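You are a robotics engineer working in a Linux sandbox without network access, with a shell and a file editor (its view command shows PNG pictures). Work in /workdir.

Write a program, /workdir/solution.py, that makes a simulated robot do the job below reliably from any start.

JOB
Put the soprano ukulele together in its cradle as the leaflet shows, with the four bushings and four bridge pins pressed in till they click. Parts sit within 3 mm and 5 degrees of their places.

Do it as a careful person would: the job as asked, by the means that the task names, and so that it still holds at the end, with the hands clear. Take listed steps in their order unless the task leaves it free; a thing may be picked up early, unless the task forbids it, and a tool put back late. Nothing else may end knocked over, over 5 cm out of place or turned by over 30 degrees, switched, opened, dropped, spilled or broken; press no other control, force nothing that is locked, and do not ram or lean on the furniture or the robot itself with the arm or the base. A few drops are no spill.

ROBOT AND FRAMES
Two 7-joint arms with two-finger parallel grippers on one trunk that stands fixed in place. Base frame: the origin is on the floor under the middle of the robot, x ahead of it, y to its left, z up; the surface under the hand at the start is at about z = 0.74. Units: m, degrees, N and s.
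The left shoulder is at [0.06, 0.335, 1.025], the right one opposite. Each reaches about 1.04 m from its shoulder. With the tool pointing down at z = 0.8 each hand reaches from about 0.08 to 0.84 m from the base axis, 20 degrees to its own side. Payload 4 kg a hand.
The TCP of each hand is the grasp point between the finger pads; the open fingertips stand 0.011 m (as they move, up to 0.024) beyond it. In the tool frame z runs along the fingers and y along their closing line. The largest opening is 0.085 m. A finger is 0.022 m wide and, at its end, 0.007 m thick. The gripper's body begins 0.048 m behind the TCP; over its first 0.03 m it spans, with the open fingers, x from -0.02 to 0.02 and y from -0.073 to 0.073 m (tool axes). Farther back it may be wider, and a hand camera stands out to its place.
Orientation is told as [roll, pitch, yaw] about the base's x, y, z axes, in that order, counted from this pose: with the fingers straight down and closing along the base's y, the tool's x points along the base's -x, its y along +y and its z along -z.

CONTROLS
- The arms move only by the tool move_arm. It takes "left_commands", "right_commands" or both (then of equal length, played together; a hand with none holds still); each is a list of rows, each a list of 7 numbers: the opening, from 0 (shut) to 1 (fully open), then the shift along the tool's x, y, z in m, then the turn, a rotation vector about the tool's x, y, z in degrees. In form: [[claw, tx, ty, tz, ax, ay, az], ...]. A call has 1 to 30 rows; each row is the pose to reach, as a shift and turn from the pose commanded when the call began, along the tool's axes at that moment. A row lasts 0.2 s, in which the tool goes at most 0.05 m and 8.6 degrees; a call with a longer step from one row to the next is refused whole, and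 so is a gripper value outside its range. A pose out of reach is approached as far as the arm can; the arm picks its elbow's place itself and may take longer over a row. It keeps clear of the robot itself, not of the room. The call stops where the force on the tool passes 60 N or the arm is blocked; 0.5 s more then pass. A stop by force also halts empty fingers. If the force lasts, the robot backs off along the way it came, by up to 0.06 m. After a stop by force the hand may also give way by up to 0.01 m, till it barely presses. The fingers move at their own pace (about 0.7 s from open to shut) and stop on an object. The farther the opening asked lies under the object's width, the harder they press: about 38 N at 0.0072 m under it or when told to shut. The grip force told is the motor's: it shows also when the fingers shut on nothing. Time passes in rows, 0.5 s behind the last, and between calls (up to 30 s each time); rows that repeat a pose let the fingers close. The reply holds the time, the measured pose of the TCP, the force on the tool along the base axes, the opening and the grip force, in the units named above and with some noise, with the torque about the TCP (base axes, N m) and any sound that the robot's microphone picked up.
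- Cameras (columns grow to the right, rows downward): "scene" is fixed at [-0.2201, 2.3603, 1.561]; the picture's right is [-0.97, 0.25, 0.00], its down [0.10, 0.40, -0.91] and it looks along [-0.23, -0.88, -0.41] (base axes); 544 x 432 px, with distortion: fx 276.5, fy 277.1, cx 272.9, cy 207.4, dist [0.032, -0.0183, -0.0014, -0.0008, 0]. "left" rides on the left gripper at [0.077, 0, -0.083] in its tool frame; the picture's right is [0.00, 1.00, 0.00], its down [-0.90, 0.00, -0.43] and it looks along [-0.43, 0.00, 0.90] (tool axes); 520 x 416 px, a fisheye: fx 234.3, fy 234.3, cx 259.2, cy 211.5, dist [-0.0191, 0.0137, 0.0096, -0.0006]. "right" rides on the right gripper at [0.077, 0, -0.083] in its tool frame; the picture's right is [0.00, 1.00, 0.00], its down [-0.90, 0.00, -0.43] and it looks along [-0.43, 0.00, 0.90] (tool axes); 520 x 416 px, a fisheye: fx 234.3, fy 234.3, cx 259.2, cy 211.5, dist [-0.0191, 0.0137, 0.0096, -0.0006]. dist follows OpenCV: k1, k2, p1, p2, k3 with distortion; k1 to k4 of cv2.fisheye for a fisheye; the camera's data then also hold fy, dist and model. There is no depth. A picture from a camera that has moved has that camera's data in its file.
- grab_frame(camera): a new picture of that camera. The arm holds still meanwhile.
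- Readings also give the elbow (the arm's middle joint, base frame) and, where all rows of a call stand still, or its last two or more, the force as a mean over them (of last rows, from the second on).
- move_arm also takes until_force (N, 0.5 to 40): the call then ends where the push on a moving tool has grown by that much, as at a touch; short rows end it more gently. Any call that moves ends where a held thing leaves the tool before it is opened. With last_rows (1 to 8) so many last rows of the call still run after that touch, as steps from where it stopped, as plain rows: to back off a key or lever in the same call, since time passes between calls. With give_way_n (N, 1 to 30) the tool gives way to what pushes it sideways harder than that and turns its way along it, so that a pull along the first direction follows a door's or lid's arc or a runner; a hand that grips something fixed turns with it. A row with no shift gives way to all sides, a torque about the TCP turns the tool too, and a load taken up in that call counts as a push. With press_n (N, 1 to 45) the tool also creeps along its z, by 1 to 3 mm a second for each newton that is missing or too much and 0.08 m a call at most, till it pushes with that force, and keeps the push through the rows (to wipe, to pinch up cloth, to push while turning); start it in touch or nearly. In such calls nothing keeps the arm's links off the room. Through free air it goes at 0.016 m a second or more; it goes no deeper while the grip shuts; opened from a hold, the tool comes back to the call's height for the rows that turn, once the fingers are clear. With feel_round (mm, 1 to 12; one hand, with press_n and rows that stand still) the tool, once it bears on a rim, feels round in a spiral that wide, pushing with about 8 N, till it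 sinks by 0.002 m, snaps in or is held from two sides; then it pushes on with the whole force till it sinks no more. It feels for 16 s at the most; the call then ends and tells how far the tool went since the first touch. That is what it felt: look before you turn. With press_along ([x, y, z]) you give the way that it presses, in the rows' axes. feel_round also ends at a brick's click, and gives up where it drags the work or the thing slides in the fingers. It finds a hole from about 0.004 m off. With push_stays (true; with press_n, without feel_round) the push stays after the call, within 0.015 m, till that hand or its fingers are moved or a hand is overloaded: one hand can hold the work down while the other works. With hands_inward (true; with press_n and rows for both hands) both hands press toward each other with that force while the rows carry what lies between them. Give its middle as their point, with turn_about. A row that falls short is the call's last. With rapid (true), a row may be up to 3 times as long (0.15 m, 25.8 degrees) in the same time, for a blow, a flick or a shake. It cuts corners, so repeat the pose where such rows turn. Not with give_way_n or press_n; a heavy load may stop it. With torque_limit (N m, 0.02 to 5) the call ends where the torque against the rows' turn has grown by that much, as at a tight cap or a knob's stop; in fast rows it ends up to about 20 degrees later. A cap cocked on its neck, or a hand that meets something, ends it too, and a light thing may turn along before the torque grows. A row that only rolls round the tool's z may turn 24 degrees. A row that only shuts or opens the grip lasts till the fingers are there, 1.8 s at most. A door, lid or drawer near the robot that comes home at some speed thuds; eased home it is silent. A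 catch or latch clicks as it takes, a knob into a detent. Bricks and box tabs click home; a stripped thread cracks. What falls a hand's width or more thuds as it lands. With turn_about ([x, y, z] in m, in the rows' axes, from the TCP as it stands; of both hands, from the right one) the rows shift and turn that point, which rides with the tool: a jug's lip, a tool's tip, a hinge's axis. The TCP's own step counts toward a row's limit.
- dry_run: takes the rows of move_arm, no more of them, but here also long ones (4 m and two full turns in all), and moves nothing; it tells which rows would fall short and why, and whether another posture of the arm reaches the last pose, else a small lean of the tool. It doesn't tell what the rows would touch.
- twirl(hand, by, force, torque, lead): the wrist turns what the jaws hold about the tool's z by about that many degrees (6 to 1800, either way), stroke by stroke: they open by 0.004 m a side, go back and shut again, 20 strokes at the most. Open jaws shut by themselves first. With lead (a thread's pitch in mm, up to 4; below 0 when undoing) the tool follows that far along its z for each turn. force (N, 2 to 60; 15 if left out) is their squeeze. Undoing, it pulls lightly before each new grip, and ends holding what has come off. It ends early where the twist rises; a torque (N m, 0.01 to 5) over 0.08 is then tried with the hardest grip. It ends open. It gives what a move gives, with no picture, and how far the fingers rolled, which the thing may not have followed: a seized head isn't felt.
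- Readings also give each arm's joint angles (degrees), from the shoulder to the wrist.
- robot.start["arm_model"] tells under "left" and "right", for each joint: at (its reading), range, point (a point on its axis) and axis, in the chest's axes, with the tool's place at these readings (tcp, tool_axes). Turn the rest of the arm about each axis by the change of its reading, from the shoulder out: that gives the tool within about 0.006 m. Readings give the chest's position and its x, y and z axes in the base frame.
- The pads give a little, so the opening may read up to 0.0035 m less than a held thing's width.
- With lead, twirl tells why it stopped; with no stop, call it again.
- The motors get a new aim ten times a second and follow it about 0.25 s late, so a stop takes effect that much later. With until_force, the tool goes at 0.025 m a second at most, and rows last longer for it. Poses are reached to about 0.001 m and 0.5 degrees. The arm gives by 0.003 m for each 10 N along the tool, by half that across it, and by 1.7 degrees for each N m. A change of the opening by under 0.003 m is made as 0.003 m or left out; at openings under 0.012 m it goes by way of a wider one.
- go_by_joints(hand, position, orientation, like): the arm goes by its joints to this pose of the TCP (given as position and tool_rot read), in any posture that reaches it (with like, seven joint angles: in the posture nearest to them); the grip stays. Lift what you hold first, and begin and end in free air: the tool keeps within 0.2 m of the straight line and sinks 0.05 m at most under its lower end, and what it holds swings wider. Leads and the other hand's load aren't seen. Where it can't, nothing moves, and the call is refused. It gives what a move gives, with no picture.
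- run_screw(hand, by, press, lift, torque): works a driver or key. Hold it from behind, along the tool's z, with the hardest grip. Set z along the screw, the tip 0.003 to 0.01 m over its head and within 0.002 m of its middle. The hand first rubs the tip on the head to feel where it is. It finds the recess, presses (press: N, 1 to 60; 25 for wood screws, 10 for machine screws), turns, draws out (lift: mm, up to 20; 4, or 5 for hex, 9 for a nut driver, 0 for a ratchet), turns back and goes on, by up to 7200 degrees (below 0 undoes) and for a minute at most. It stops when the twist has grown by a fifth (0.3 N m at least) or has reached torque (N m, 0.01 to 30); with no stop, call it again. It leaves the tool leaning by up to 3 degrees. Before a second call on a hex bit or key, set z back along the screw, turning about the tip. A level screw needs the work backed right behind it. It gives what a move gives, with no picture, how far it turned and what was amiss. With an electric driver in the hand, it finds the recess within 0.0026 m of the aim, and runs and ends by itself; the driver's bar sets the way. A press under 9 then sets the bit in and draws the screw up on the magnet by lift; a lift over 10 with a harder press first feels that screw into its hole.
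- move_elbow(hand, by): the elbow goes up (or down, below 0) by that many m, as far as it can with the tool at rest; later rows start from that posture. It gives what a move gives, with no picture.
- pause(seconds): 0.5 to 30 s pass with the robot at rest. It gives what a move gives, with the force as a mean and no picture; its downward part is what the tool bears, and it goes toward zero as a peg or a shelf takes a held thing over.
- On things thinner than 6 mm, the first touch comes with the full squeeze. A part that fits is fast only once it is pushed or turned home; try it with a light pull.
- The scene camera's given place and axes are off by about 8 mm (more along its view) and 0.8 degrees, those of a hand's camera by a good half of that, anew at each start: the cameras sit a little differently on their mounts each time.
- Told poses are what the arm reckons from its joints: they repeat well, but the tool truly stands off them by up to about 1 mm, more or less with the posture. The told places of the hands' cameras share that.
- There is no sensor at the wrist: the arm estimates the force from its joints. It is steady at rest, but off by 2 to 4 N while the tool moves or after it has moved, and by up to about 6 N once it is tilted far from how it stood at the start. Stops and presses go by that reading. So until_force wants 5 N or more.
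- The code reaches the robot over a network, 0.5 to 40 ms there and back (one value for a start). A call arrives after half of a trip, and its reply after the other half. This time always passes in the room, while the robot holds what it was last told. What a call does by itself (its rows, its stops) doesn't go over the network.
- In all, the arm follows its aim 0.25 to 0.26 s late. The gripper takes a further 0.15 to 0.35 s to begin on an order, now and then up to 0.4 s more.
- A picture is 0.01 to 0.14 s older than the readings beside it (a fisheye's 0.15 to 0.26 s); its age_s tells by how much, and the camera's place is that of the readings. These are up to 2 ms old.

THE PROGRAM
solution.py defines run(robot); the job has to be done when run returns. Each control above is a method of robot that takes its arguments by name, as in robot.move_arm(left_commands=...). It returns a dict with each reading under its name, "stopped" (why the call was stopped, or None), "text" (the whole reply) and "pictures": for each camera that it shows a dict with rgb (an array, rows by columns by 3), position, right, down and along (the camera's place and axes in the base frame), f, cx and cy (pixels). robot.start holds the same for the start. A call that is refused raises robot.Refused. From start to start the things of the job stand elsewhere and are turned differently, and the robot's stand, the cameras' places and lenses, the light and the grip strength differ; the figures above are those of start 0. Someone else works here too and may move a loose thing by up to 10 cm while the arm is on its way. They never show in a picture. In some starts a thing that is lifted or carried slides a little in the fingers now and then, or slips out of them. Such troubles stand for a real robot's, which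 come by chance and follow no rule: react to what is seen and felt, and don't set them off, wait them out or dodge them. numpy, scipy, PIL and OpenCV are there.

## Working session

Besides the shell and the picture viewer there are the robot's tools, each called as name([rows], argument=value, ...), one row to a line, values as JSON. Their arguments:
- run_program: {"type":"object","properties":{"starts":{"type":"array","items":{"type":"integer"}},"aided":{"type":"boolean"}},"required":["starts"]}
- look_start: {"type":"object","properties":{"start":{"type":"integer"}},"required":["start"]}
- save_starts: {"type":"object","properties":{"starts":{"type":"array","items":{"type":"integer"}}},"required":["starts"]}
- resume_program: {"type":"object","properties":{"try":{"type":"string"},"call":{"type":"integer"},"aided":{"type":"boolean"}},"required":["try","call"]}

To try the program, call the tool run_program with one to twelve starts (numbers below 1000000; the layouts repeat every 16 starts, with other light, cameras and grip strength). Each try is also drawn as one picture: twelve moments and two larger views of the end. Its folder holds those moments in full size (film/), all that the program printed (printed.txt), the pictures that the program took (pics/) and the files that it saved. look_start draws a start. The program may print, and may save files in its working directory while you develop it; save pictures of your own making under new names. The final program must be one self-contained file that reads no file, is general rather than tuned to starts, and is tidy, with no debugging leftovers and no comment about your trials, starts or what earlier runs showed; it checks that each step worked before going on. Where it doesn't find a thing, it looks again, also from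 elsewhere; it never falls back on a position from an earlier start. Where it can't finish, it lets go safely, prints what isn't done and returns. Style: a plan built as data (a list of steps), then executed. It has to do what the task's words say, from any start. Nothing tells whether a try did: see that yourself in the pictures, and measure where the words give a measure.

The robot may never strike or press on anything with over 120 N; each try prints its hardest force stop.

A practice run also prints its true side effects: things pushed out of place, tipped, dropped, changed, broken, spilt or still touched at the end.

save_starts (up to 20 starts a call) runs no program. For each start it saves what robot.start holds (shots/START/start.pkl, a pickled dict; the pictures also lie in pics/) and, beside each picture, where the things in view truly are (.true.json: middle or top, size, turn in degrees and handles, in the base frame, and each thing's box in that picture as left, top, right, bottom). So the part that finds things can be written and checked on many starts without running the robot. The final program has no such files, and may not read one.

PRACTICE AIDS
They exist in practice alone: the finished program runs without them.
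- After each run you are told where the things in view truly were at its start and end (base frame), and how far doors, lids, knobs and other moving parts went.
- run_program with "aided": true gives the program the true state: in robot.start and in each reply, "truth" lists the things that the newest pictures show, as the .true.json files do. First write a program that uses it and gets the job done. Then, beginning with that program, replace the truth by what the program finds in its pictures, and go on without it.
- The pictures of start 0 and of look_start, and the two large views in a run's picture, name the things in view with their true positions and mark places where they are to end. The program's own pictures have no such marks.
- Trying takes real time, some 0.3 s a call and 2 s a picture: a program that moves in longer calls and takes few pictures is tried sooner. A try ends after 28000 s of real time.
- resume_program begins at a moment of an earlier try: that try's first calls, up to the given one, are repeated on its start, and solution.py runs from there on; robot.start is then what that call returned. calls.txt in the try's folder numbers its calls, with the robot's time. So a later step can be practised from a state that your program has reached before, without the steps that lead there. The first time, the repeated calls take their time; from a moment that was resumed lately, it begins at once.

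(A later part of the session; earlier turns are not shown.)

```bash
cd /workdir; cat src/35_search.py src/33_kit.py
```

```text
# ---------------------------------------------------------------- searching in pictures

class Plot:
    """A level rectangle of the room, divided into square cells, on which pictures are laid out."""

    def __init__(self, frame, x_range, y_range, cell):
        self.frame, self.cell, self.corner = frame, cell, np.array([x_range[0], y_range[0]], float)
        x, y = np.meshgrid(np.arange(*x_range, cell), np.arange(*y_range, cell))
        self.points = apply(frame, np.dstack([x, y, 0 * x]))

    def place(self, column, row, yaw=0.0):
        return self.frame @ shift(*(self.corner + np.array([column, row]) * self.cell)) @ turn(Z, yaw)

    def stencil(self, polygons, yaw, rim):
        """Some polygons turned about their origin, and a band of a width round them."""
        size = int((max(norm(np.array(p)).max() for p in polygons) + rim) / self.cell) + 2
        inner = np.zeros((2 * size + 1,) * 2, np.uint8)
        for polygon in polygons:
            corners = np.array(polygon) @ turn(Z, yaw)[:2, :2].T / self.cell + size
            cv2.fillPoly(inner, [np.int32(corners * 16)], 1, shift=4)
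        distance = cv2.distanceTransform(1 - inner, cv2.DIST_L2, 3) * self.cell
        return np.float32(inner), np.float32((distance > 0) & (distance <= rim))

    def best(self, scores, yaws, count, apart):
        """The best places in a stack of score maps, one map for each yaw: (score, pose)."""
        top, found = np.max(scores, 0), []
        for _ in range(count):
            row, column = np.unravel_index(top.argmax(), top.shape)
            yaw = yaws[np.argmax([s[row, column] for s in scores])]
            found.append((float(top[row, column]), self.place(column, row, yaw)))
            cv2.circle(top, (int(column), int(row)), int(apart / self.cell), -9, -1)
        return found


def mean_under(stencil, values, seen):
    """The mean of the seen values under a stencil, wherever it is put; unseen parts count for little."""
    total, area = (cv2.filter2D(np.float32(a), -1, stencil, borderType=cv2.BORDER_CONSTANT)
                   for a in (values * seen, seen))
    return total / np.maximum(area, 0.6 * stencil.sum())


def spot_body(view, height, near=None):
    """The likeliest place of the pale top with its dark sound hole: (score, pose)."""
    if near is None:
        plot, yaws = Plot(shift(z=height), (200, 1000), (-550, 550), 3.0), np.arange(-180, 180, 6)
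    else:
        plot, yaws = Plot(near, (-130, 130), (-120, 200), 1.0), np.arange(-6, 7, 1.5)
    colours, seen = view.colours(plot.points)
    light = np.log(colours[..., 0] + colours[..., 1] + 8)
    light -= np.median(light[seen])
    hole, ring = plot.stencil([disc(19)], 0, 32)
    darkness = mean_under(ring, light, seen) - mean_under(hole, light, seen)
    scores = []
    for yaw in yaws:
        top, round_it = plot.stencil([both_sides(BODY_OUTLINE)], yaw, 15)
        paleness = mean_under(top, light, seen) - mean_under(round_it, light, seen)
        scores.append(np.minimum(paleness + 0.3 * darkness, 2 * darkness))
    return plot.best(scores, yaws, 1, 50)[0]


Patch = namedtuple("Patch", "score pose view masked kind lying")


def likeness(colours, seen, tint, breadth):
    """How much each cell of a picture looks like a material, from 0 to 1; a part is so many cells broad at most."""
    values = cv2.GaussianBlur(np.float32(np.log(colours + 6) @ tint.mix), (0, 0), 0.7)
    values[~seen] = 9
    if tint.band:
        return np.float32(np.interp(values, tint.band, (0, 1, 1, 0)))
    values, window = np.maximum(values, tint.least), np.ones((int(breadth) | 1,) * 2, np.uint8)
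    return np.minimum((values - cv2.morphologyEx(values, cv2.MORPH_OPEN, window)) / 0.4, 1) * seen


def spot(view, kind, lying, relief, floor, reach, count):
    """Scores and poses of patches that have a part's colour and outline, near a point of a floor."""
    corners = apply(lying, kind.shape.corners)
    breadth, length = np.sort(np.ptp(corners[:, :2], axis=0))
    cell = float(np.clip(length / 60, 1.2, 4))
    plot = Plot(pose(floor + 0.7 * corners[:, 2].max() * Z), (-reach, reach), (-reach, reach), cell)
    colours, seen = view.colours(plot.points)
    like = likeness(colours, seen & relief.covers(plot.points), kind.tint, (breadth + 12) / cell)
    outlines = [hull(apply(lying, solid.corners)) for solid in kind.shape.solids if solid not in NECK_KEYS]
    yaws = np.arange(0, 360, np.degrees(6 * cell / length))
    if kind.period == 180 or length < breadth + 1:
        yaws = yaws[yaws < (kind.period or 1)]
    scores = []
    for yaw in yaws:
        inner, rim = plot.stencil(outlines, yaw, 3 + cell)
        scores.append(cv2.filter2D(like, -1, inner / inner.sum() - rim / rim.sum(), borderType=cv2.BORDER_CONSTANT))
    return [found for found in plot.best(scores, yaws, count, 0.4 * length + 4) if found[0] > 0.2]


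def lookalikes(kind, relief, decoys):
    """Solids round all that is known and could be taken for a part of a kind."""
    solids = [apply(relief.board, lathed([(34, 0)]))]
    for part in relief.parts + [decoy for decoy in decoys if decoy.kind.name == kind.name]:
        if part.kind.tint == kind.tint:
            solids += part.kind.shape.solids_at(part.pose)
        elif kind.tint is PALE:
            solids += [apply(part.pose, corners) for corners in part.kind.glints]
    return solids


def patches_of(views, kind, count, relief, decoys, centre, reach):
    """What looks like a part of a kind, on the workboard or on top of the instrument; the best first."""
    patches = []
    for view in views:
        masked = view.behind(lookalikes(kind, relief, decoys))
        for form, tip, level in product(kind.forms, kind.lyings, (BOARD, 0)):
            floor = np.r_[view.camera[:2, 3] if centre is None else centre[:2], relief.board[2, 3] + level]
            patches += [Patch(score, place, view, masked, form, form.lying(tip))
                        for score, place in spot(masked, form, form.lying(tip), relief, floor, reach, count)
                        if kind.long or relief.under(place[:3, 3]) > floor[2] - 20]
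    return sorted(patches, key=lambda patch: -patch.score)


def shows(patch, part):
    """Whether a patch lies on the picture of a part."""
    outline = hull(patch.view.pixels(apply(part.pose, part.kind.shape.corners)))
    return cv2.pointPolygonTest(np.float32(outline), patch.view.pixels(patch.pose[:3, 3]).tolist(), True) > -3


def on_floor(patch, floor=None):
    """The poses, either way round, in which a part would lie on a floor and be seen as a patch."""
    eye, top = patch.view.camera[:3, 3], 0.7 * apply(patch.lying, patch.kind.shape.corners)[:, 2].max()
    sight = patch.pose[:3, 3] - eye
    middle = patch.pose[:3, 3] if floor is None else eye + sight * (floor + top - eye[2]) / sight[2]
    flips = (0, 180) if patch.kind.period == 360 or patch.kind is PINS else (0,)
    return [pose(middle - top * Z, patch.pose[:3, :3]) @ turn(Z, flip) @ patch.lying for flip in flips]


def settlings(patch, relief):
    """The poses in which a part would rest on something and be seen as a patch."""
    floors = np.unique(relief.under(Plot(pose(patch.pose[:3, 3]), (-90, 90), (-90, 90), 2.5).points).round())
    return [place for floor in floors for place in on_floor(patch, floor)
            if (abs(relief.under(apply(place, patch.kind.shape.bulk)) - floor) < 1.5).mean() > 0.08
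            and not relief.buries(Part(patch.kind, place), 0.4)]


def witnesses(views, point, relief):
    """The pictures that have a point in sight, the nearest first."""
    able = [v for v in views if v.sees(apply(inv(v.camera), point)) and relief.in_sight(v.camera[:3, 3], point)]
    return sorted(able, key=lambda view: norm(view.camera[:3, 3] - point))


def confirm(views, kind, guess):
    return best_fit(views, kind.shape, guess, kind.slides, [3, 3, kind.height_doubt, 0.3, 0.3, 5], (7, 5, 3, 2, 2))


def in_holders(views, kind, relief):
    """The parts of a kind that some pictures show in the workboard's holders."""
    found = []
    for holder in kind.holders:
        guess = relief.board @ shift(*holder)
        able = witnesses(views, apply(guess, kind.shape.middle * (1, 1, 0)), relief)
        seen = able and confirm(able[:2], kind, guess)
        if seen and seen.score > kind.least:
            found.append(Part(kind, seen.pose))
    return found


def sift(views, kind, seeds):
    """The pose, level or not, in which a long part best covers its colour in some pictures.

    Poses are scattered round some seeds, and then ever more closely round the best of them.
    """
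    edges = kind.shape.outline(kind.shape.middle + 1000 * Z)[0]
    probes = np.vstack([(edges.points + side * edges.outward)[::2] for side in (-4, 4)]) - kind.shape.middle
    maps = []
    for view in views:
        rays = view.rays(np.dstack(np.meshgrid(*map(np.arange, view.hidden.shape[::-1]))))
        seen = view.sees(400 * rays @ view.camera[:3, :3])
        like = likeness(view.rgb * view.hand.balance, seen, kind.tint, 0)
        maps.append(cv2.GaussianBlur(np.float32(np.where(seen, like, 0.5)), (0, 0), 1.3))
    poses, chance = np.array(seeds) @ pose(kind.shape.middle), np.random.default_rng(0)
    for scale in (1, 1, 0.6, 0.4, 0.25, 0.15):
        steps = chance.normal(0, scale, (1200, 6)) * (5, 15, 10, 10, 10, 3)
        poses = np.vstack([poses, [poses[k % len(poses)] @ nudge(step) for k, step in enumerate(steps)]])
        scores = 0
        for view, like in zip(views, maps):
            local = inv(view.camera) @ poses
            px = np.float32(view.lens(probes @ local[:, :3, :3].transpose(0, 2, 1) + local[:, None, :3, 3]))
            inside, outside = np.hsplit(cv2.remap(like, px[..., 0], px[..., 1], cv2.INTER_LINEAR, borderValue=0.5), 2)
            scores = scores + (inside - outside).mean(1)
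        poses = poses[np.argsort(-scores)[:30]]
    return poses[0] @ pose(-kind.shape.middle)


def long_part(patches, relief):
    """The long part that some patches show, if any; it may lean on something."""
    kind, views = patches[0].kind, list(dict.fromkeys(patch.view for patch in patches))
    guess = sift(list(dict.fromkeys(patch.masked for patch in patches)), kind,
                 [place for patch in patches for place in on_floor(patch)])
    starts = [about(kind.shape.middle, turn(Z, flip)) @ slide for flip in (0, 180) for slide in kind.slides[:3]]
    seen = best_fit(witnesses(views, apply(guess, kind.shape.middle), relief)[:2] or views, kind.shape, guess, starts,
                    [3, 3, 3, 3, 8, 2], (7, 5, 3, 2, 2), guess @ pose(kind.shape.middle))
    return [Part(kind, seen.pose, sureness=patches[0].score * seen.score)] * bool(seen.score > kind.least)


def lying_about(views, kind, wanted, relief, decoys=(), centre=None, reach=260):
    """Up to so many parts of a kind that some pictures show and that are not known yet, the surest first."""
    patches = patches_of(views, kind, 1 if kind.long else wanted + 5, relief, decoys, centre, reach)
    if patches and kind.long:
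        return long_part(patches[:6], relief)
    found = []
    while patches and (len(found) < wanted or patches[0].score > found[wanted - 1].sureness):
        first = patches[0]
        alike = [p for p in patches if p.view is first.view
                 and norm(p.view.pixels(p.pose[:3, 3]) - p.view.pixels(first.pose[:3, 3])) < 10]
        patches = [p for p in patches if not any(p is q for q in alike)]
        others = [view for view in views if view is not first.view]
        fits = [(confirm([first.view] + witnesses(others, apply(guess, patch.kind.shape.middle), relief)[:1],
                         patch.kind, guess), patch.kind) for patch in alike for guess in settlings(patch, relief)]
        fits = [(seen, form) for seen, form in fits if not relief.buries(Part(form, seen.pose), 0.2)]
        if not fits:
            continue
        best, form = max(fits, key=lambda item: item[0].score + item[1].odds)
        part = Part(form, best.pose, sureness=first.score * best.score)
        if (best.score > kind.least and relief.covers(part.middle + 22 * X)
                and first.masked.sees(apply(inv(first.view.camera), part.middle))
                and not any(part.overlaps(other) for other in relief.parts)):
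            patches = [p for p in patches if not shows(p, part)]
            found = sorted(found + [part], key=lambda item: -item.sureness)
    return found[:wanted]


# ---------------------------------------------------------------- the parts and the workboard

# Mixes of the logarithms of red, green and blue in which a material stands out in any light. A wood is told by
# a band of values, given with its soft ends; the others by being above a least value and their surroundings.
Tint = namedtuple("Tint", "mix least band", defaults=(0, None))
PALE, YELLOW = Tint((0, 0, 1), least=4.25), Tint((0, 0.7, -0.7))
DARK_BROWN = Tint((2.2, -2.8, 0.15), band=(-1.75, -1.45, -0.9, -0.6))
RED_BROWN = Tint((2.2, -2.8, 0.15), band=(-1.3, -0.9, 3, 4))


def ring(radius, x, y, first):
    """Offsets (x, y, spin) at a point and round it."""
    return [(x, y, 0)] + [(x + radius * np.cos(a), y + radius * np.sin(a), 0)
                          for a in np.radians(first + np.array([0, 180, 60, 240, 120, 300]))]


def grid(xs, ys, spins, count):
    """So many offsets (x, y, spin) mixed from some values of each, which are given with the likeliest first."""
    return sorted(product(xs, ys, spins),
                  key=lambda o: 2 * xs.index(o[0]) + ys.index(o[1]) + 2 * spins.index(o[2]))[:count]


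@dataclass(eq=False)
class Kind:
    """A kind of part: how it looks, how it may lie and how it is held."""
    name: str
    side: str               # the hand that fits it
    count: int
    shape: Shape
    tint: Tint
    grip: tuple             # x, y, z of the fingertips' middle and the yaw of the tool
    width: float            # between the fingers
    holders: tuple = ()     # where the workboard's holders take it, in the body's frame
    tip: float = 0.0        # how far it is tipped about its x when it is taken
    lyings: tuple = (0,)    # how far it may be tipped about its x when it lies about
    period: int = 360       # the turn about its z that leaves it the same, 0 if any does
    least: float = 0.5      # the share of its edges that pictures have to confirm
    in_hand: Shape = None   # how it looks between the fingers, if that is different
    telltale: Shape = None  # edges that show only if it is the right way up
    glints: tuple = ()      # pale details that could be taken for pale parts
    tries: tuple = (ring(1.1, 0, 0, 0),) * 2     # rounds of offsets at which it is tried in its place
    righted: "Kind" = None  # if it has toppled: what it becomes by a quarter turn that brings its y up

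    @property
    def long(self):
        return np.ptp(self.shape.corners[:, 1]) > 100

    @property
    def slides(self):
        """Shifts along a part over which its looks change little."""
        if self.long:
            return [shift(y=y) for y in (0, -8, 8, -16, 16, -24, 24)]
        return [shift(x=x) for x in ((0, -7, 7, -13, 13) if np.ptp(self.shape.corners[:, 0]) > 30 else (0,))]

    @property
    def height_doubt(self):
        """How far its height may differ from that of lying flat on what is under it."""
        return 1.5 if self.long else 0.4

    @property
    def thin(self):
        """Whether the fingertips have to go down to the floor for it."""
        return self.grip[2] + self.lying(self.tip)[2, 3] < 0.6

    @property
    def odds(self):
        """A bonus for fitting pictures the right way up, which is the likeliest."""
        return 0 if self.righted else 0.08

    @property
    def forms(self):
        """The ways in which it may stand, or have toppled."""
        return [kind for kind in KINDS + TOPPLED if kind.name == self.name]

    def lying(self, tip):
        """Its pose when it lies tipped on a floor, with its middle over the origin."""
        corners = apply(turn(X, tip), self.shape.corners)
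        middle = (corners.min(0) + corners.max(0)) / 2
        return shift(-middle[0], -middle[1], -corners[:, 2].min()) @ turn(X, tip)

    def toppled(self, shape, depth, period):
        """The same part a quarter turn farther from upright; it is held with its next foot just out of the fingers."""
        return replace(self, shape=shape, grip=(0, shape.corners[:, 1].min() + 12.5, -depth, -90), period=period,
                       width=min(np.ptp(shape.corners[:, 0]), 72), holders=(), telltale=None, righted=self)


BODIES = Kind("body", None, 1, BODY, None, None, None)
NECKS = Kind("neck", "right", 1, NECK, RED_BROWN, (0, -95, -14, -90), 38.0, [(144.8, -108.1, -15.1)], lyings=(0, 4),
             least=0.6, glints=[solid.corners for solid in NECK_KEYS + NECK_DOWELS + NECK_POSTS])
FRETBOARDS = Kind("fretboard", "left", 1, FRETBOARD, DARK_BROWN, (0, 110, -4.3, 90), 40.0, [(152, -45.7, -40)],
                  least=0.55, glints=[prism([(21, y - 1), (21, y + 1)], 1, 0) for y in FRETS])
NUTS = Kind("nut", "right", 1, bone_block(34, 4.9, 11), PALE, (0, 0, -4.5, 180), 5.2, [(142, -425.6, -36.3)], period=180,
            in_hand=held_bone_block(34, 4.9, 11),
            tries=(grid([0], [-0.2, 0.25, -0.65, 0.7, -1.1], [0, 0.9, -0.9], 12),) * 2)
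BUSHINGS = Kind("bushing", "right", 4, BUSHING, YELLOW, (0, 0, -4.5, 180), 12.3,
                [(-53, -390.6, -40.1), (-23, -435.6, -40.1), (7, -390.6, -40.1), (37, -435.6, -40.1)], period=0,
                tries=(ring(1.1, -0.5, 0, 180),) * 2)
BRIDGES = Kind("bridge", "left", 1, BRIDGE, DARK_BROWN, (0, 0, -6.5, 180), 26.0, [(137, 239.4, -39.1)], least=0.35,
               telltale=SADDLE_SLOT)
SADDLES = Kind("saddle", "left", 1, bone_block(53.6, 2.9, 10), PALE, (0, 0, -4, 180), 3.2, [(-23, 199.4, -37.3)],
               period=180, in_hand=held_bone_block(53.6, 2.9, 10),
               tries=(grid([-0.2, 0.6, -1], [0, 0.5, -0.5, 1, -1], [0, -0.7, 0.7], 24),) * 2)
PINS = Kind("pin", "left", 4, PIN, PALE, (0, -7, -3.6, 90), 7.0, tip=83, lyings=(83,), period=0, least=0.55,
            in_hand=HELD_PIN, tries=(ring(0.9, 0, 0.8, 90), ring(1.3, 0, 0.8, 0)))
KINDS = [NECKS, FRETBOARDS, BRIDGES, NUTS, SADDLES, BUSHINGS, PINS]

TOPPLED = [NUTS.toppled(bone_block(34, 11, 4.9), 4.5, 180), SADDLES.toppled(bone_block(53.6, 10, 2.9), 2.7, 180),
           BUSHINGS.toppled(tumbled(BUSHING, -90), 10, 360), BRIDGES.toppled(tumbled(BRIDGE, -90), 16, 360)]
TOPPLED += [TOPPLED[2].toppled(tumbled(BUSHING, 180, BUSHING.marks), 4.5, 0),
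            TOPPLED[3].toppled(tumbled(BRIDGE, 180, [circle(x, -5, 2.2, 10, RED, RISE) for x in STRINGS]), 6.5, 360)]


@dataclass(eq=False)
class Part:
    """One part, and where it was last seen."""
    kind: Kind
    pose: np.ndarray
    fitted: bool = False
    sureness: float = 1.0

    @property
    def middle(self):
        return apply(self.pose, self.kind.shape.middle)

    def overlaps(self, other):
        """Whether both would be one and the same part."""
        return other.kind.name == self.kind.name and norm(other.middle - self.middle) < 0.8 * self.kind.forms[0].width


def box(x0, x1, y0, y1):
    return np.array([(x0, y0), (x1, y0), (x1, y1), (x0, y1)], float)


def disc(radius, x=0.0, y=0.0):
    return lathed([(radius, 0)], x, y)[:, :2]


def both_sides(half_outline):
    return np.vstack([half_outline, np.array(half_outline)[::-1] * (-1, 1)])


# Outlines and heights, in the body's frame, of the workboard and what is fixed to it.
BOARD, TABLE = -55.2, -68.2
FIXTURES = [
    (box(-98.5, 202, -471, 288), BOARD),
    (both_sides(BODY_OUTLINE), 0),
    *[(disc(5.5, side * x, y), -35) for side in (-1, 1) for x, y in ((91.5, 107), (46, 162), (60.5, 10), (64, -46))],
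    (box(-7, 7, -317, -276), -13.5),
    (box(138, 152, -350, -308), -28),
    *[(box(x - 4, x + 4, -106, -94), -47) for x in (131.5, 158.5)],
    *[(box(124, 180, y - 4, y + 4), -45) for y in (-13, 127)],
    (box(134, 150, -434, -417), -47),
    *[(disc(4, x, y), -47) for x, y, _ in BUSHINGS.holders],
    *[(box(x - 4, x + 4, 222, 257), -47) for x in (117, 157)],
    (box(-35, -11, 191, 208), -47),
    (box(-81.7, 54.3, 239, 259), -46.5),
]


# Ranges of x and y: the zone that is clear of the leaflet and the things beyond the workboard's ends, and a wider one.
WORKSPACE, TABLETOP = ((-280, 245), (-570, 460)), ((-400, 245), (-620, 575))


class Relief:
    """A map of how high the workboard, its fixtures and some parts stand in a zone of the table."""

    CELL, CORNER, SIZE = 0.5, np.array([-320, -640]), np.array([1280, 2360])

    def __init__(self, board, parts, zone=WORKSPACE):
        self.board, self.parts, self.zone = board, parts, np.array(zone)
        outlines = list(FIXTURES)
        for part in parts:
            outlines += [(hull(corners), corners[:, 2].max())
                         for corners in part.kind.shape.solids_at(inv(board) @ part.pose)]
        self.heights = np.full(self.SIZE[::-1], TABLE, np.float32)
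        for outline, top in sorted(outlines, key=lambda item: item[1]):
            cv2.fillPoly(self.heights, [np.int32((outline - self.CORNER) / self.CELL * 16)], float(top), shift=4)

    def under(self, points):
        """The height in the room of what lies under some points."""
        cells = np.rint((apply(inv(self.board), points)[..., :2] - self.CORNER) / self.CELL)
        cells = np.clip(cells, 0, self.SIZE - 1).astype(int)
        return self.heights[cells[..., 1], cells[..., 0]] + self.board[2, 3]

    def gap(self, points):
        """By how much the lowest of some points clears what is under it."""
        return (points[..., 2] - self.under(points)).min(-1)

    def buries(self, part, share):
        """Whether more than a share of a part would be inside of something else."""
        points = apply(part.pose, part.kind.shape.bulk)
        return (points[:, 2] < self.under(points) - 4).mean() > share

    def leaves_room(self, tool, opening):
        """Whether a hand would stand clear of everything, the leaflet behind the workboard included."""
        points = apply(tool, hand_underside(opening))
        x, _, z = apply(inv(self.board), points).T
        return self.gap(points) > -2 and (x < 226 + 0.4 * (z - TABLE)).all()

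    def in_sight(self, eye, point):
        return self.gap(point + np.arange(8, 120)[:, None] * unit(eye - point)) > 0

    def covers(self, points):
        """Whether points lie in its zone."""
        flat = apply(inv(self.board), points)[..., :2]
        return ((self.zone[:, 0] < flat) & (flat < self.zone[:, 1])).all(-1)
```

```bash
cd /workdir; cat src/40_hand.py src/10_geometry.py src/30_shapes.py
```

```text
# ---------------------------------------------------------------- arms and hands

class Trouble(Exception):
    """A step did not work out."""


class Short(Trouble):
    """A hand did not get where it was sent."""


class Lost(Trouble):
    """A part is not where it was thought to be."""


class Doubtful(Lost):
    """What was taken for a part may be none."""


class Stuck(Trouble):
    """A part is in its place, but will not go home."""


def hand_underside(opening):
    """Points, in the tool's frame, on those faces of the hand that look toward its fingertips."""
    tip, half = fingertip(opening), opening / 2
    faces = [(-12, 12, half, half + 8.5, tip), (-10, 10, half, half + 15, tip - 5), (-12, 12, half, half + 21, tip - 14),
             (-13, 13, half, half + 25, tip - 24), (-15, 15, 0, half + 29, tip - 34), (-20, 20, 0, half + 37, tip - 44),
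             (-21, 21, 0, 74, -48), (0, 102, 0, 26, -58), (-62, 0, 0, 40, -78)]
    return np.array([(x, side * y, z) for x0, x1, y0, y1, z in faces for side in (-1, 1)
                     for x in np.linspace(x0, x1, 9) for y in np.linspace(y0, y1, 7)])


class Arm:
    """The joints of one arm, for choosing postures that are far from their limits."""

    EASY = np.array([-10, 55, -35, 70, 30, 65, 0])
    SCALE = np.array([120, 120, 50, 200, 80, 200, 500])
    LOW = np.array([-110, 0, -110, 24, -120, 22, -155])
    HIGH = np.array([90, 95, 60, 130, 120, 102, 155])

    def __init__(self, model, chest):
        self.at, self.range = np.array(model["at"]), np.array(model["range"])
        self.points = np.array(model["point"]) * 1000 + chest
        self.axes = unit(np.array(model["axis"]))
        self.tool = pose(np.array(model["tcp"]) * 1000 + chest,
                         Rotation.from_matrix(np.array(model["tool_axes"]).T).as_matrix())
        self.shoulder = self.points[1]
        self.wrist = apply(inv(self.tool), self.points[5])
        self.hand_sense = np.sign(self.axes[6] @ self.tool[:3, 2])

    def forward(self, joints):
        T = np.eye(4)
        for point, axis, angle in zip(self.points, self.axes, joints - self.at):
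            step = turn(axis, angle)
            step[:3, 3] = point - step[:3, :3] @ point
            T = T @ step
        return T @ self.tool

    def stretch(self, tool):
        """How far the wrist is from the shoulder."""
        return norm(apply(tool, self.wrist) - self.shoulder)

    def reaches(self, tool):
        """Whether it gets to a pose of the tool in a posture that is not too awkward."""
        return self.stretch(tool) < 716 and self.posture(tool)[1] < 5

    def posture(self, tool, seeds=None):
        """The easiest joint angles for a pose of the tool, and how awkward they are."""
        def strain(joints):
            miss = as_six(inv(tool) @ self.forward(joints))
            beyond = np.maximum(self.LOW - joints, 0) + np.maximum(joints - self.HIGH, 0)
            return np.r_[miss[:3], 3 * miss[3:], (joints - self.EASY) / self.SCALE, beyond / 8]

        if seeds is None:
            seeds = [np.r_[self.EASY[:6], roll] for roll in (-120, 0, 120)]
        low, high = self.range[:, 0] + 3, self.range[:, 1] - 3
        best = min((optimize.least_squares(strain, np.clip(seed, low + 1, high - 1), bounds=(low, high),
                                           ftol=1e-3, max_nfev=40) for seed in seeds), key=lambda r: r.cost)
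        return best.x, 2 * best.cost


class Hand:
    """One arm with its gripper and camera."""

    def __init__(self, robot, side):
        self.robot, self.side = robot, side
        start = robot.start
        self.arm = Arm(start["arm_model"][side], np.array(start["chest position"]) * 1000)
        self.offset = np.zeros(3)       # from the arm's readings to the places told for its camera
        self.balance = np.ones(3)
        self.clicked = False
        self.load = self.held = None    # the part that it holds, and that part's pose in the tool's frame
        self.least_gap = 0.0            # a narrower gap means that it has lost the part
        self.read(start)
        self.aim, self.opening = self.tool, min(self.gap, 85)
        self.first_view = View(start["pictures"][side], self)
        self.told_mount = inv(self.tool) @ self.first_view.told
        self.mount = self.told_mount

    def read(self, reply):
        rotation = Rotation.from_euler("xyz", reply[f"{self.side}_tool_rot"], degrees=True).as_matrix()
        self.tool = pose(np.array(reply[f"{self.side}_position"]) * 1000 + self.offset, rotation) @ DOWN
        self.gap = reply[f"{self.side}_finger_gap"] * 1000
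        self.force = np.array(reply[f"{self.side}_ft_force"])
        self.joints = np.array(reply[f"{self.side}_joint angles"])
        self.elbow = reply[f"{self.side}_elbow"][2] * 1000
        self.reply = reply
        self.clicked |= bool(re.search(r"heard:.*(snap|click)", reply.get("text", "")))
        return reply

    def order(self, control, **arguments):
        try:
            return self.read(control(**arguments))
        except self.robot.Refused as refusal:
            raise Trouble(f"the robot refused a move ({refusal})") from None

    def look(self):
        view = View(self.robot.grab_frame(camera=self.side)["pictures"][self.side], self)
        self.tool = view.tool
        return view

    def learn_told_mount(self, readings, views):
        """Finds how the places told for the camera follow from the arm's readings."""
        terms = np.vstack([np.c_[T[:3, :3], np.eye(3)] for T in readings] + [0.05 * np.eye(6)[3:]])
        gaps = np.concatenate([view.told[:3, 3] - T[:3, 3] for T, view in zip(readings, views)] + [np.zeros(3)])
        answer = np.linalg.lstsq(terms, gaps, rcond=None)[0]
        turns = Rotation.from_matrix([(inv(T) @ view.told)[:3, :3] for T, view in zip(readings, views)])
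        self.told_mount = self.mount = pose(answer[:3], turns.mean().as_matrix())
        self.offset, self.aim = self.offset + answer[3:], pose(answer[3:]) @ self.aim
        self.tool = views[-1].tool

    def play(self, path, gain=0.4, **options):
        """Runs rows through some poses, and keeps track of the pose that the arm now aims at.

        gain says how far to go by the readings for that; it is 0 if the tool may end up resting on something.
        """
        rows = [[self.opening / 85, *(as_six(inv(self.aim) @ T) * [0.001, 0.001, 0.001, 1, 1, 1]).tolist()]
                for T in path]
        reply = self.order(self.robot.move_arm, **{f"{self.side}_commands": rows}, **options)
        sinking, self.aim = path[-1][2, 3] < self.aim[2, 3] + 2, path[-1]
        if reply["stopped"]:
            self.aim = self.tool
        elif gain and norm(self.force) < 10:
            off = as_six(inv(self.aim) @ self.tool)
            self.aim = self.aim @ nudge(off * (1.0 if norm(off[:3]) > 0.9 or norm(off[3:]) > 1 else gain))
        if self.load and (self.gap < self.least_gap or "left the tool" in str(reply["stopped"])):
            self.load = None
            raise Lost("it slipped out of the fingers")
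        if sinking and "leant on" in reply["text"]:
            raise Trouble(f"the {self.side} arm touches something")
        return reply

    def follow(self, path, **options):
        """Goes through some poses, until it is stopped or falls short."""
        for first in range(0, len(path), 30):
            rows = path[first:first + 30]
            reply = self.play(rows, **options)
            distance, angle = gap_between(self.tool, rows[-1])
            if reply["stopped"] or distance > 12 or angle > 1.5:
                break

    def way_to(self, target, pace=35.0, swing=7.0):
        """Poses along the straight way to a pose, so many millimetres and degrees apart.

        It rolls the way round that the last joint allows.
        """
        way = inv(self.aim) @ target
        roll = roll_of(way)
        tilt = as_six(way @ turn(Z, -roll))
        if abs(roll) > 90 or abs(roll) > 10 and abs(self.joints[6] + self.arm.hand_sense * roll) > 110:
            wanted = self.arm.hand_sense * (self.arm.posture(target)[0][6] - self.joints[6])
            roll += 360.0 * round((wanted - roll) / 360)
        count = int(np.ceil(max(norm(tilt[:3]) / pace, np.hypot(norm(tilt[3:]), roll) / swing, 1e-3)))
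        return [self.aim @ nudge(tilt * k / count) @ turn(Z, roll * k / count) for k in range(1, count + 1)]

    def move(self, target, opening=None, pace=35.0, settle=1, **options):
        """Goes straight to a pose, and stays there for some rows to settle."""
        if opening is not None:
            self.opening = opening
        self.follow(self.way_to(target, pace) + [target] * settle, **options)

    def poise(self, target, **options):
        """Goes to a pose as exactly as it can, with the elbow well above the bench."""
        self.move(target, settle=2, **options)
        if self.elbow < self.arm.shoulder[2] - 60:
            self.order(self.robot.move_elbow, hand=self.side, by=0.1)
            note("elbow", self.elbow, self.joints, as_six(inv(target) @ self.tool))
        for _ in range(3):
            if gap_between(self.tool, target)[0] > 0.35 and not self.reply["stopped"]:
                self.play([target] * 2, gain=0.7)

    def travel(self, target, height, opening=None):
        """Goes up to a height, over to a pose and down to it."""
        if self.tool[2, 3] < height - 3:
            self.move(self.in_reach(at_height(self.aim, height), 719), settle=0)
        over = self.in_reach(at_height(target, max(height, target[2, 3])), 719)
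        if max(gap_between(self.aim, over)) > 3:
            self.move(over, opening, settle=0)
        if gap_between(self.tool, over)[1] > 3 and not self.reply["stopped"]:
            note("JUMP", self.joints, gap_between(self.tool, over))
            self.rise(70)
            self.jump(self.in_reach(shift(z=70) @ over))
        self.move(target, opening, pace=20, settle=3)
        if gap_between(self.tool, target)[0] > 5 or gap_between(self.tool, target)[1] > 3:
            raise Short(f"the {self.side} hand did not get where it was sent")

    def jump(self, target, joints=None):
        """Goes by its joints to a pose, in an easy posture."""
        if joints is None:
            joints = self.arm.posture(target)[0]
        angles = Rotation.from_matrix((target @ DOWN)[:3, :3]).as_euler("xyz", degrees=True)
        self.order(self.robot.go_by_joints, hand=self.side, orientation=angles.tolist(), like=joints.tolist(),
                   position=((target[:3, 3] - self.offset) / 1000).tolist())
        self.aim = self.tool

    def fingers(self, opening):
        self.opening, self.load = min(opening, 85), None
        self.play([self.aim] * 2)

    def lower(self, target, force=7.0, pace=1.5, **options):
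        """Goes to a pose until it meets some force, and tells how far above the pose it stands."""
        self.move(target, pace=pace, until_force=force, **options)
        return self.tool[2, 3] - target[2, 3]

    def feel(self, target):
        """Sets the fingertips lightly on what lies a little above a pose, and tells how far above it they stand."""
        self.lower(target, 6, pace=3, gain=0)
        for _ in range(8):
            if self.lower(shift(z=-3) @ self.tool, 6, pace=1, gain=0) > 1.7 or self.tool[2, 3] < target[2, 3] - 2:
                break
        return self.tool[2, 3] - target[2, 3]

    def rise(self, distance, pace=20.0, **options):
        self.move(self.in_reach(shift(z=distance) @ self.tool, 719), pace=pace, **options)

    def in_reach(self, tool, stretch=700):
        """The pose, drawn level toward the shoulder as far as needed."""
        while self.arm.stretch(tool) > stretch:
            tool = pose(5 * unit((self.arm.shoulder - apply(tool, self.arm.wrist)) * (1, 1, 0))) @ tool
        return tool

    def leaning(self, tool, pivot, stretch=716, pitching=6):
        """The pose, leaned about a point of the tool as far as needed to reach it, mostly by pitching."""
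        def leaned(angles):
            return tool @ about(pivot, nudge(np.r_[0, 0, 0, angles, 0]))

        angles = np.zeros(2)
        while self.arm.stretch(leaned(angles)) > stretch and norm(angles) < 40:
            slope = np.array([self.arm.stretch(leaned(angles + d)) - self.arm.stretch(leaned(angles))
                              for d in 0.1 * np.eye(2)])
            angles -= 0.25 * unit(slope * (1, pitching))
        return leaned(angles)
import copy
import re
from collections import namedtuple
from contextlib import contextmanager, suppress
from dataclasses import dataclass, field, replace
from functools import cached_property, reduce
from itertools import combinations, product

import cv2
import numpy as np
from scipy import ndimage, optimize
from scipy.spatial.transform import Rotation


# ---------------------------------------------------------------- geometry

X, Y, Z = np.eye(3)


def pose(position=(0, 0, 0), rotation=np.eye(3)):
    T = np.eye(4)
    T[:3, :3], T[:3, 3] = rotation, position
    return T


def shift(x=0.0, y=0.0, z=0.0):
    return pose((x, y, z))


def turn(axis, degrees):
    """A turn about a unit axis through the origin."""
    a = np.radians(degrees)
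    K = np.array([[0, -axis[2], axis[1]], [axis[2], 0, -axis[0]], [-axis[1], axis[0], 0]])
    return pose(rotation=np.eye(3) + np.sin(a) * K + (1 - np.cos(a)) * K @ K)


def nudge(six):
    """The pose given by a shift and a rotation vector in degrees."""
    return pose(six[:3], Rotation.from_rotvec(six[3:6], degrees=True).as_matrix())


def as_six(T):
    return np.r_[T[:3, 3], Rotation.from_matrix(T[:3, :3]).as_rotvec(degrees=True)]


def inv(T):
    return pose(-T[:3, :3].T @ T[:3, 3], T[:3, :3].T)


def about(point, T):
    """A turn, made about a point instead of the origin."""
    return pose(point) @ T @ pose(-point)


def apply(T, points):
    return np.asarray(points, float) @ T[:3, :3].T + T[:3, 3]


def norm(vectors):
    return np.sqrt(np.einsum("...i,...i", vectors, vectors))


def unit(vectors):
    return vectors / (norm(vectors)[..., None] + 1e-12)


def angle_between(a, b):
    return np.degrees(np.arccos(np.clip(unit(a) @ unit(b), -1, 1)))


def heading(vector):
    return np.degrees(np.arctan2(vector[1], vector[0]))


def gap_between(A, B):
    """How far apart two poses are: (millimetres, degrees)."""
    six = as_six(inv(A) @ B)
    return norm(six[:3]), norm(six[3:])


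def roll_of(T):
    """The share of a turn that is about its own z, from -180 to 180 degrees."""
    return np.degrees(np.arctan2(T[1, 0] - T[0, 1], T[0, 0] + T[1, 1]))


def at_height(T, z):
    return shift(z=z - T[2, 3]) @ T


DOWN = turn(Y, 180)     # the tool pointing down, its camera on the robot's side


# ---------------------------------------------------------------- the kit's shapes
# Every part has its own frame: x across the strings, y toward the tail, z up, origin on its top.

def line(a, b, count, mix, kind, trim=1.5):
    """Edge points from a to b in a level plane; outward is to the right of the way."""
    a, b = np.array(a, float), np.array(b, float)
    along = unit(b - a)
    points = np.linspace(a + trim * along, b - trim * along, count)
    return Edges(points, np.tile(along, (count, 1)), np.tile(np.cross(along, Z), (count, 1)), mix, kind)


def circle(x, y, radius, count, mix, kind, z=0.0):
    a = np.arange(count) * 2 * np.pi / count
    outward = np.c_[np.cos(a), np.sin(a), 0 * a]
    return Edges(radius * outward + (x, y, z), np.cross(Z, outward), outward, mix, kind)


def rectangle(x, y0, y1, mix, kind, count):
    return [line((-x, y0, 0), (x, y0, 0), count, mix, kind), line((x, y1, 0), (-x, y1, 0), count, mix, kind),
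            line((x, y0, 0), (x, y1, 0), 3, mix, kind, 0.9), line((-x, y1, 0), (-x, y0, 0), 3, mix, kind, 0.9)]


def mirrored(points):
    points = np.array(points, float)
    return np.vstack([points, points * (-1, 1, 1)])


def prism(half_outline, top, bottom):
    return mirrored([(x, y, z) for x, y in half_outline for z in (top, bottom)])


def rounded(sections):
    """A solid with a flat top through half ellipses, each given as (y, half width, depth)."""
    return mirrored([(width * np.cos(a), y, -depth * np.sin(a))
                     for y, width, depth in sections for a in np.radians(range(0, 91, 15))])


def lathed(profile, x=0.0, y=0.0):
    a = np.arange(24) * np.pi / 12
    return np.vstack([np.c_[x + r * np.cos(a), y + r * np.sin(a), z + 0 * a] for r, z in profile])


def tumbled(shape, degrees, marks=()):
    """A shape's solids turned about its x, with the origin in the middle of their new top."""
    corners = apply(turn(X, degrees), shape.corners)
    T = shift(0, -(corners[:, 1].min() + corners[:, 1].max()) / 2, -corners[:, 2].max()) @ turn(X, degrees)
    return Shape([replace(solid, corners=apply(T, solid.corners)) for solid in shape.solids], merged(marks), shape.spacing)


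def finger_shape(gap):
    """The outline of the open fingertips, in the tool's frame turned over."""
    marks, tip = [], fingertip(gap)
    for side in (-1, 1):
        inner, outer = side * gap / 2, side * (gap / 2 + 8.3)
        for a, b, outward, count in (((-8, inner, tip), (5, inner, tip), Z, 8),
                                     ((-11, inner, tip - 3), (-11, inner, tip - 19), -side * Y, 8),
                                     ((8.3, inner + 2 * side, tip), (8.3, outer - 2 * side, tip), Z, 3)):
            points = np.linspace(a, b, count)
            marks.append(Edges(apply(DOWN, points), apply(DOWN, np.tile(unit(points[1] - points[0]), (count, 1))),
                               apply(DOWN, np.tile(outward, (count, 1))), RED, RISE))
    return Shape(marks=merged(marks))


STRINGS = (-19.5, -6.5, 6.5, 19.5)
POSTS = [(x, y) for y in (-207.75, -242.8) for x in (16.15, -16.15)]

BODY_OUTLINE = [(0, -72.4), (20, -71.5), (40, -66), (53, -56), (59, -44), (61, -30), (58.6, -15), (53.6, 0),
                (50, 20), (52, 30), (59.6, 45), (69.4, 60), (77.4, 75), (83.4, 90), (84.5, 105), (82, 120),
                (74.6, 135), (65, 145), (52, 153), (34, 158), (0, 161)]
ROSETTE = [circle(0, 0, 21.75, 40, GREY, RISE), circle(0, 0, 24.9, 50, GREY, DARK_LINE),
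           circle(0, 0, 32.5, 60, GREY, DARK_LINE)]
MORTISE = [line((10.85, -58.85, 0), (-10.85, -58.85, 0), 10, GREY, RISE, 2),
           line((7.2, -72, 0), (10.85, -58.85, 0), 6, GREY, RISE, 2),
           line((-10.85, -58.85, 0), (-7.2, -72, 0), 6, GREY, RISE, 2)]
BODY_HOLES = [circle(x, 112, 2.03, 12, GREY, RISE) for x in STRINGS]
BODY = Shape(marks=merged(ROSETTE + MORTISE + BODY_HOLES))

NECK_SOLIDS = [
    Solid(rounded([(0, 21.05, 17), (-171.8, 17.3, 13.5)]), WOOD),
    Solid(mirrored([(6.4, 0, 0), (10.6, 13.95, 0), (3.7, 0, -39), (7.6, 12.5, -39)]), WOOD),
    Solid(rounded([(0, 21.05, 39), (-10, 20.8, 39), (-38, 20.2, 17)])),
    Solid(prism([(17.3, -171), (17.3, -184)], 0, -14)),
    Solid(prism([(17.3, -183), (25.75, -194.5), (28.6, -262.5), (13, -268.35), (0, -270.6)], -3.15, -13), WOOD),
]
NECK_KEYS = [Solid(prism([(47.5, y - 8), (47.5, y + 8)], -16, -24)) for _, y in POSTS[::2]]
NECK_DOWELS = [Solid(lathed([(1.8, 0), (1.8, 4.6), (1.1, 5.6)], 0, y)) for y in (-26.0, -92.8)]
NECK_POSTS = [Solid(lathed([(2.45, -3), (2.45, 11.6)], x, y)) for x, y in POSTS]
NECK = Shape(NECK_SOLIDS + NECK_KEYS + NECK_DOWELS + NECK_POSTS, spacing=3.0)
HEAD = Shape(NECK_SOLIDS[3:] + NECK_KEYS + NECK_POSTS,
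             merged([circle(x, y, 2.45, 20, WOOD, RISE, 11.6) for x, y in POSTS]), 2.5)

FRETS = [345 * (1 - 2 ** (-k / 12)) for k in range(1, 16)]
FRETBOARD = Shape([Solid(prism([(17.25, 0), (21.9, 211)], 0, -5), ROSEWOOD)],
                  merged([line((-14, y, 0.5), (14, y, 0.5), 6, GREY, BRIGHT_LINE) for y in FRETS]
                         + [circle(0, y, 2.1, 12, GREY, RISE) for y in (78.85, 145.6)]), 4.0)

SADDLE_SLOT = Shape(marks=merged(rectangle(27.5, -8.8, -5.1, RED, RISE, 14)))
BRIDGE = Shape([Solid(prism([(35.9, -12.85), (35.9, 12.85)], 0, -8), GREEN, RISE)],
               merged([circle(x, 5, 2.2, 10, RED, RISE) for x in STRINGS]
                      + [circle(x, 0, 2.0, 10, RED, RISE) for x in (-31, 31)] + SADDLE_SLOT.marks))


def bone_block(length, width, height):
    """A white block, of which the top is much brighter than the sides."""
    return Shape([Solid(prism([(length / 2, -width / 2), (length / 2, width / 2)], 0, -height))],
                 merged(rectangle(length / 2, -width / 2, width / 2, BONE, FALL, int(length / 2))))


def held_bone_block(length, width, height):
    """The same between the fingers, where its ends show against what it is held over."""
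    x, y = length / 2, width / 2
    return Shape(bone_block(length, width, height).solids,
                 merged([line((x, -y, -height), (x, y, -height), 9, BONE, FALL, 0.9),
                         line((-x, y, 0), (-x, -y, 0), 9, BONE, FALL, 0.9)]))


BUSHING = Shape([Solid(lathed([(5.75, 0), (5.75, -6)]), BRASS), Solid(lathed([(6.65, -5.3), (6.65, -6.9)]), BRASS)],
                [circle(0, 0, 3.05, 14, BRASS, RISE)], 1.0)

# A pin's origin is the middle of its ball; it points down.
PIN_LENGTH = 21.2
PIN_BALL = lathed([(3.45 * np.cos(a), 3.7 * np.sin(a)) for a in np.radians(range(-75, 91, 15))])
PIN = Shape([Solid(PIN_BALL, BONE), Solid(lathed([(2.9, -3.9), (2.9, -4.9)]), BONE),
             Solid(lathed([(1.85, -3), (1.55, -18.2), (0.9, -PIN_LENGTH)]), BONE)], spacing=0.8)
# In the fingers' shade its ball is darker than the body's top, and its point paler than the bridge.
HELD_PIN = Shape([Solid(PIN_BALL, RED, RISE), Solid(lathed([(3.45, 0), (3.45, -5)])),
                  Solid(lathed([(2.0, -3), (1.7, -19.4), (1.4, -20.8), (0.7, -21.6)]), GREY)], spacing=0.5)
```

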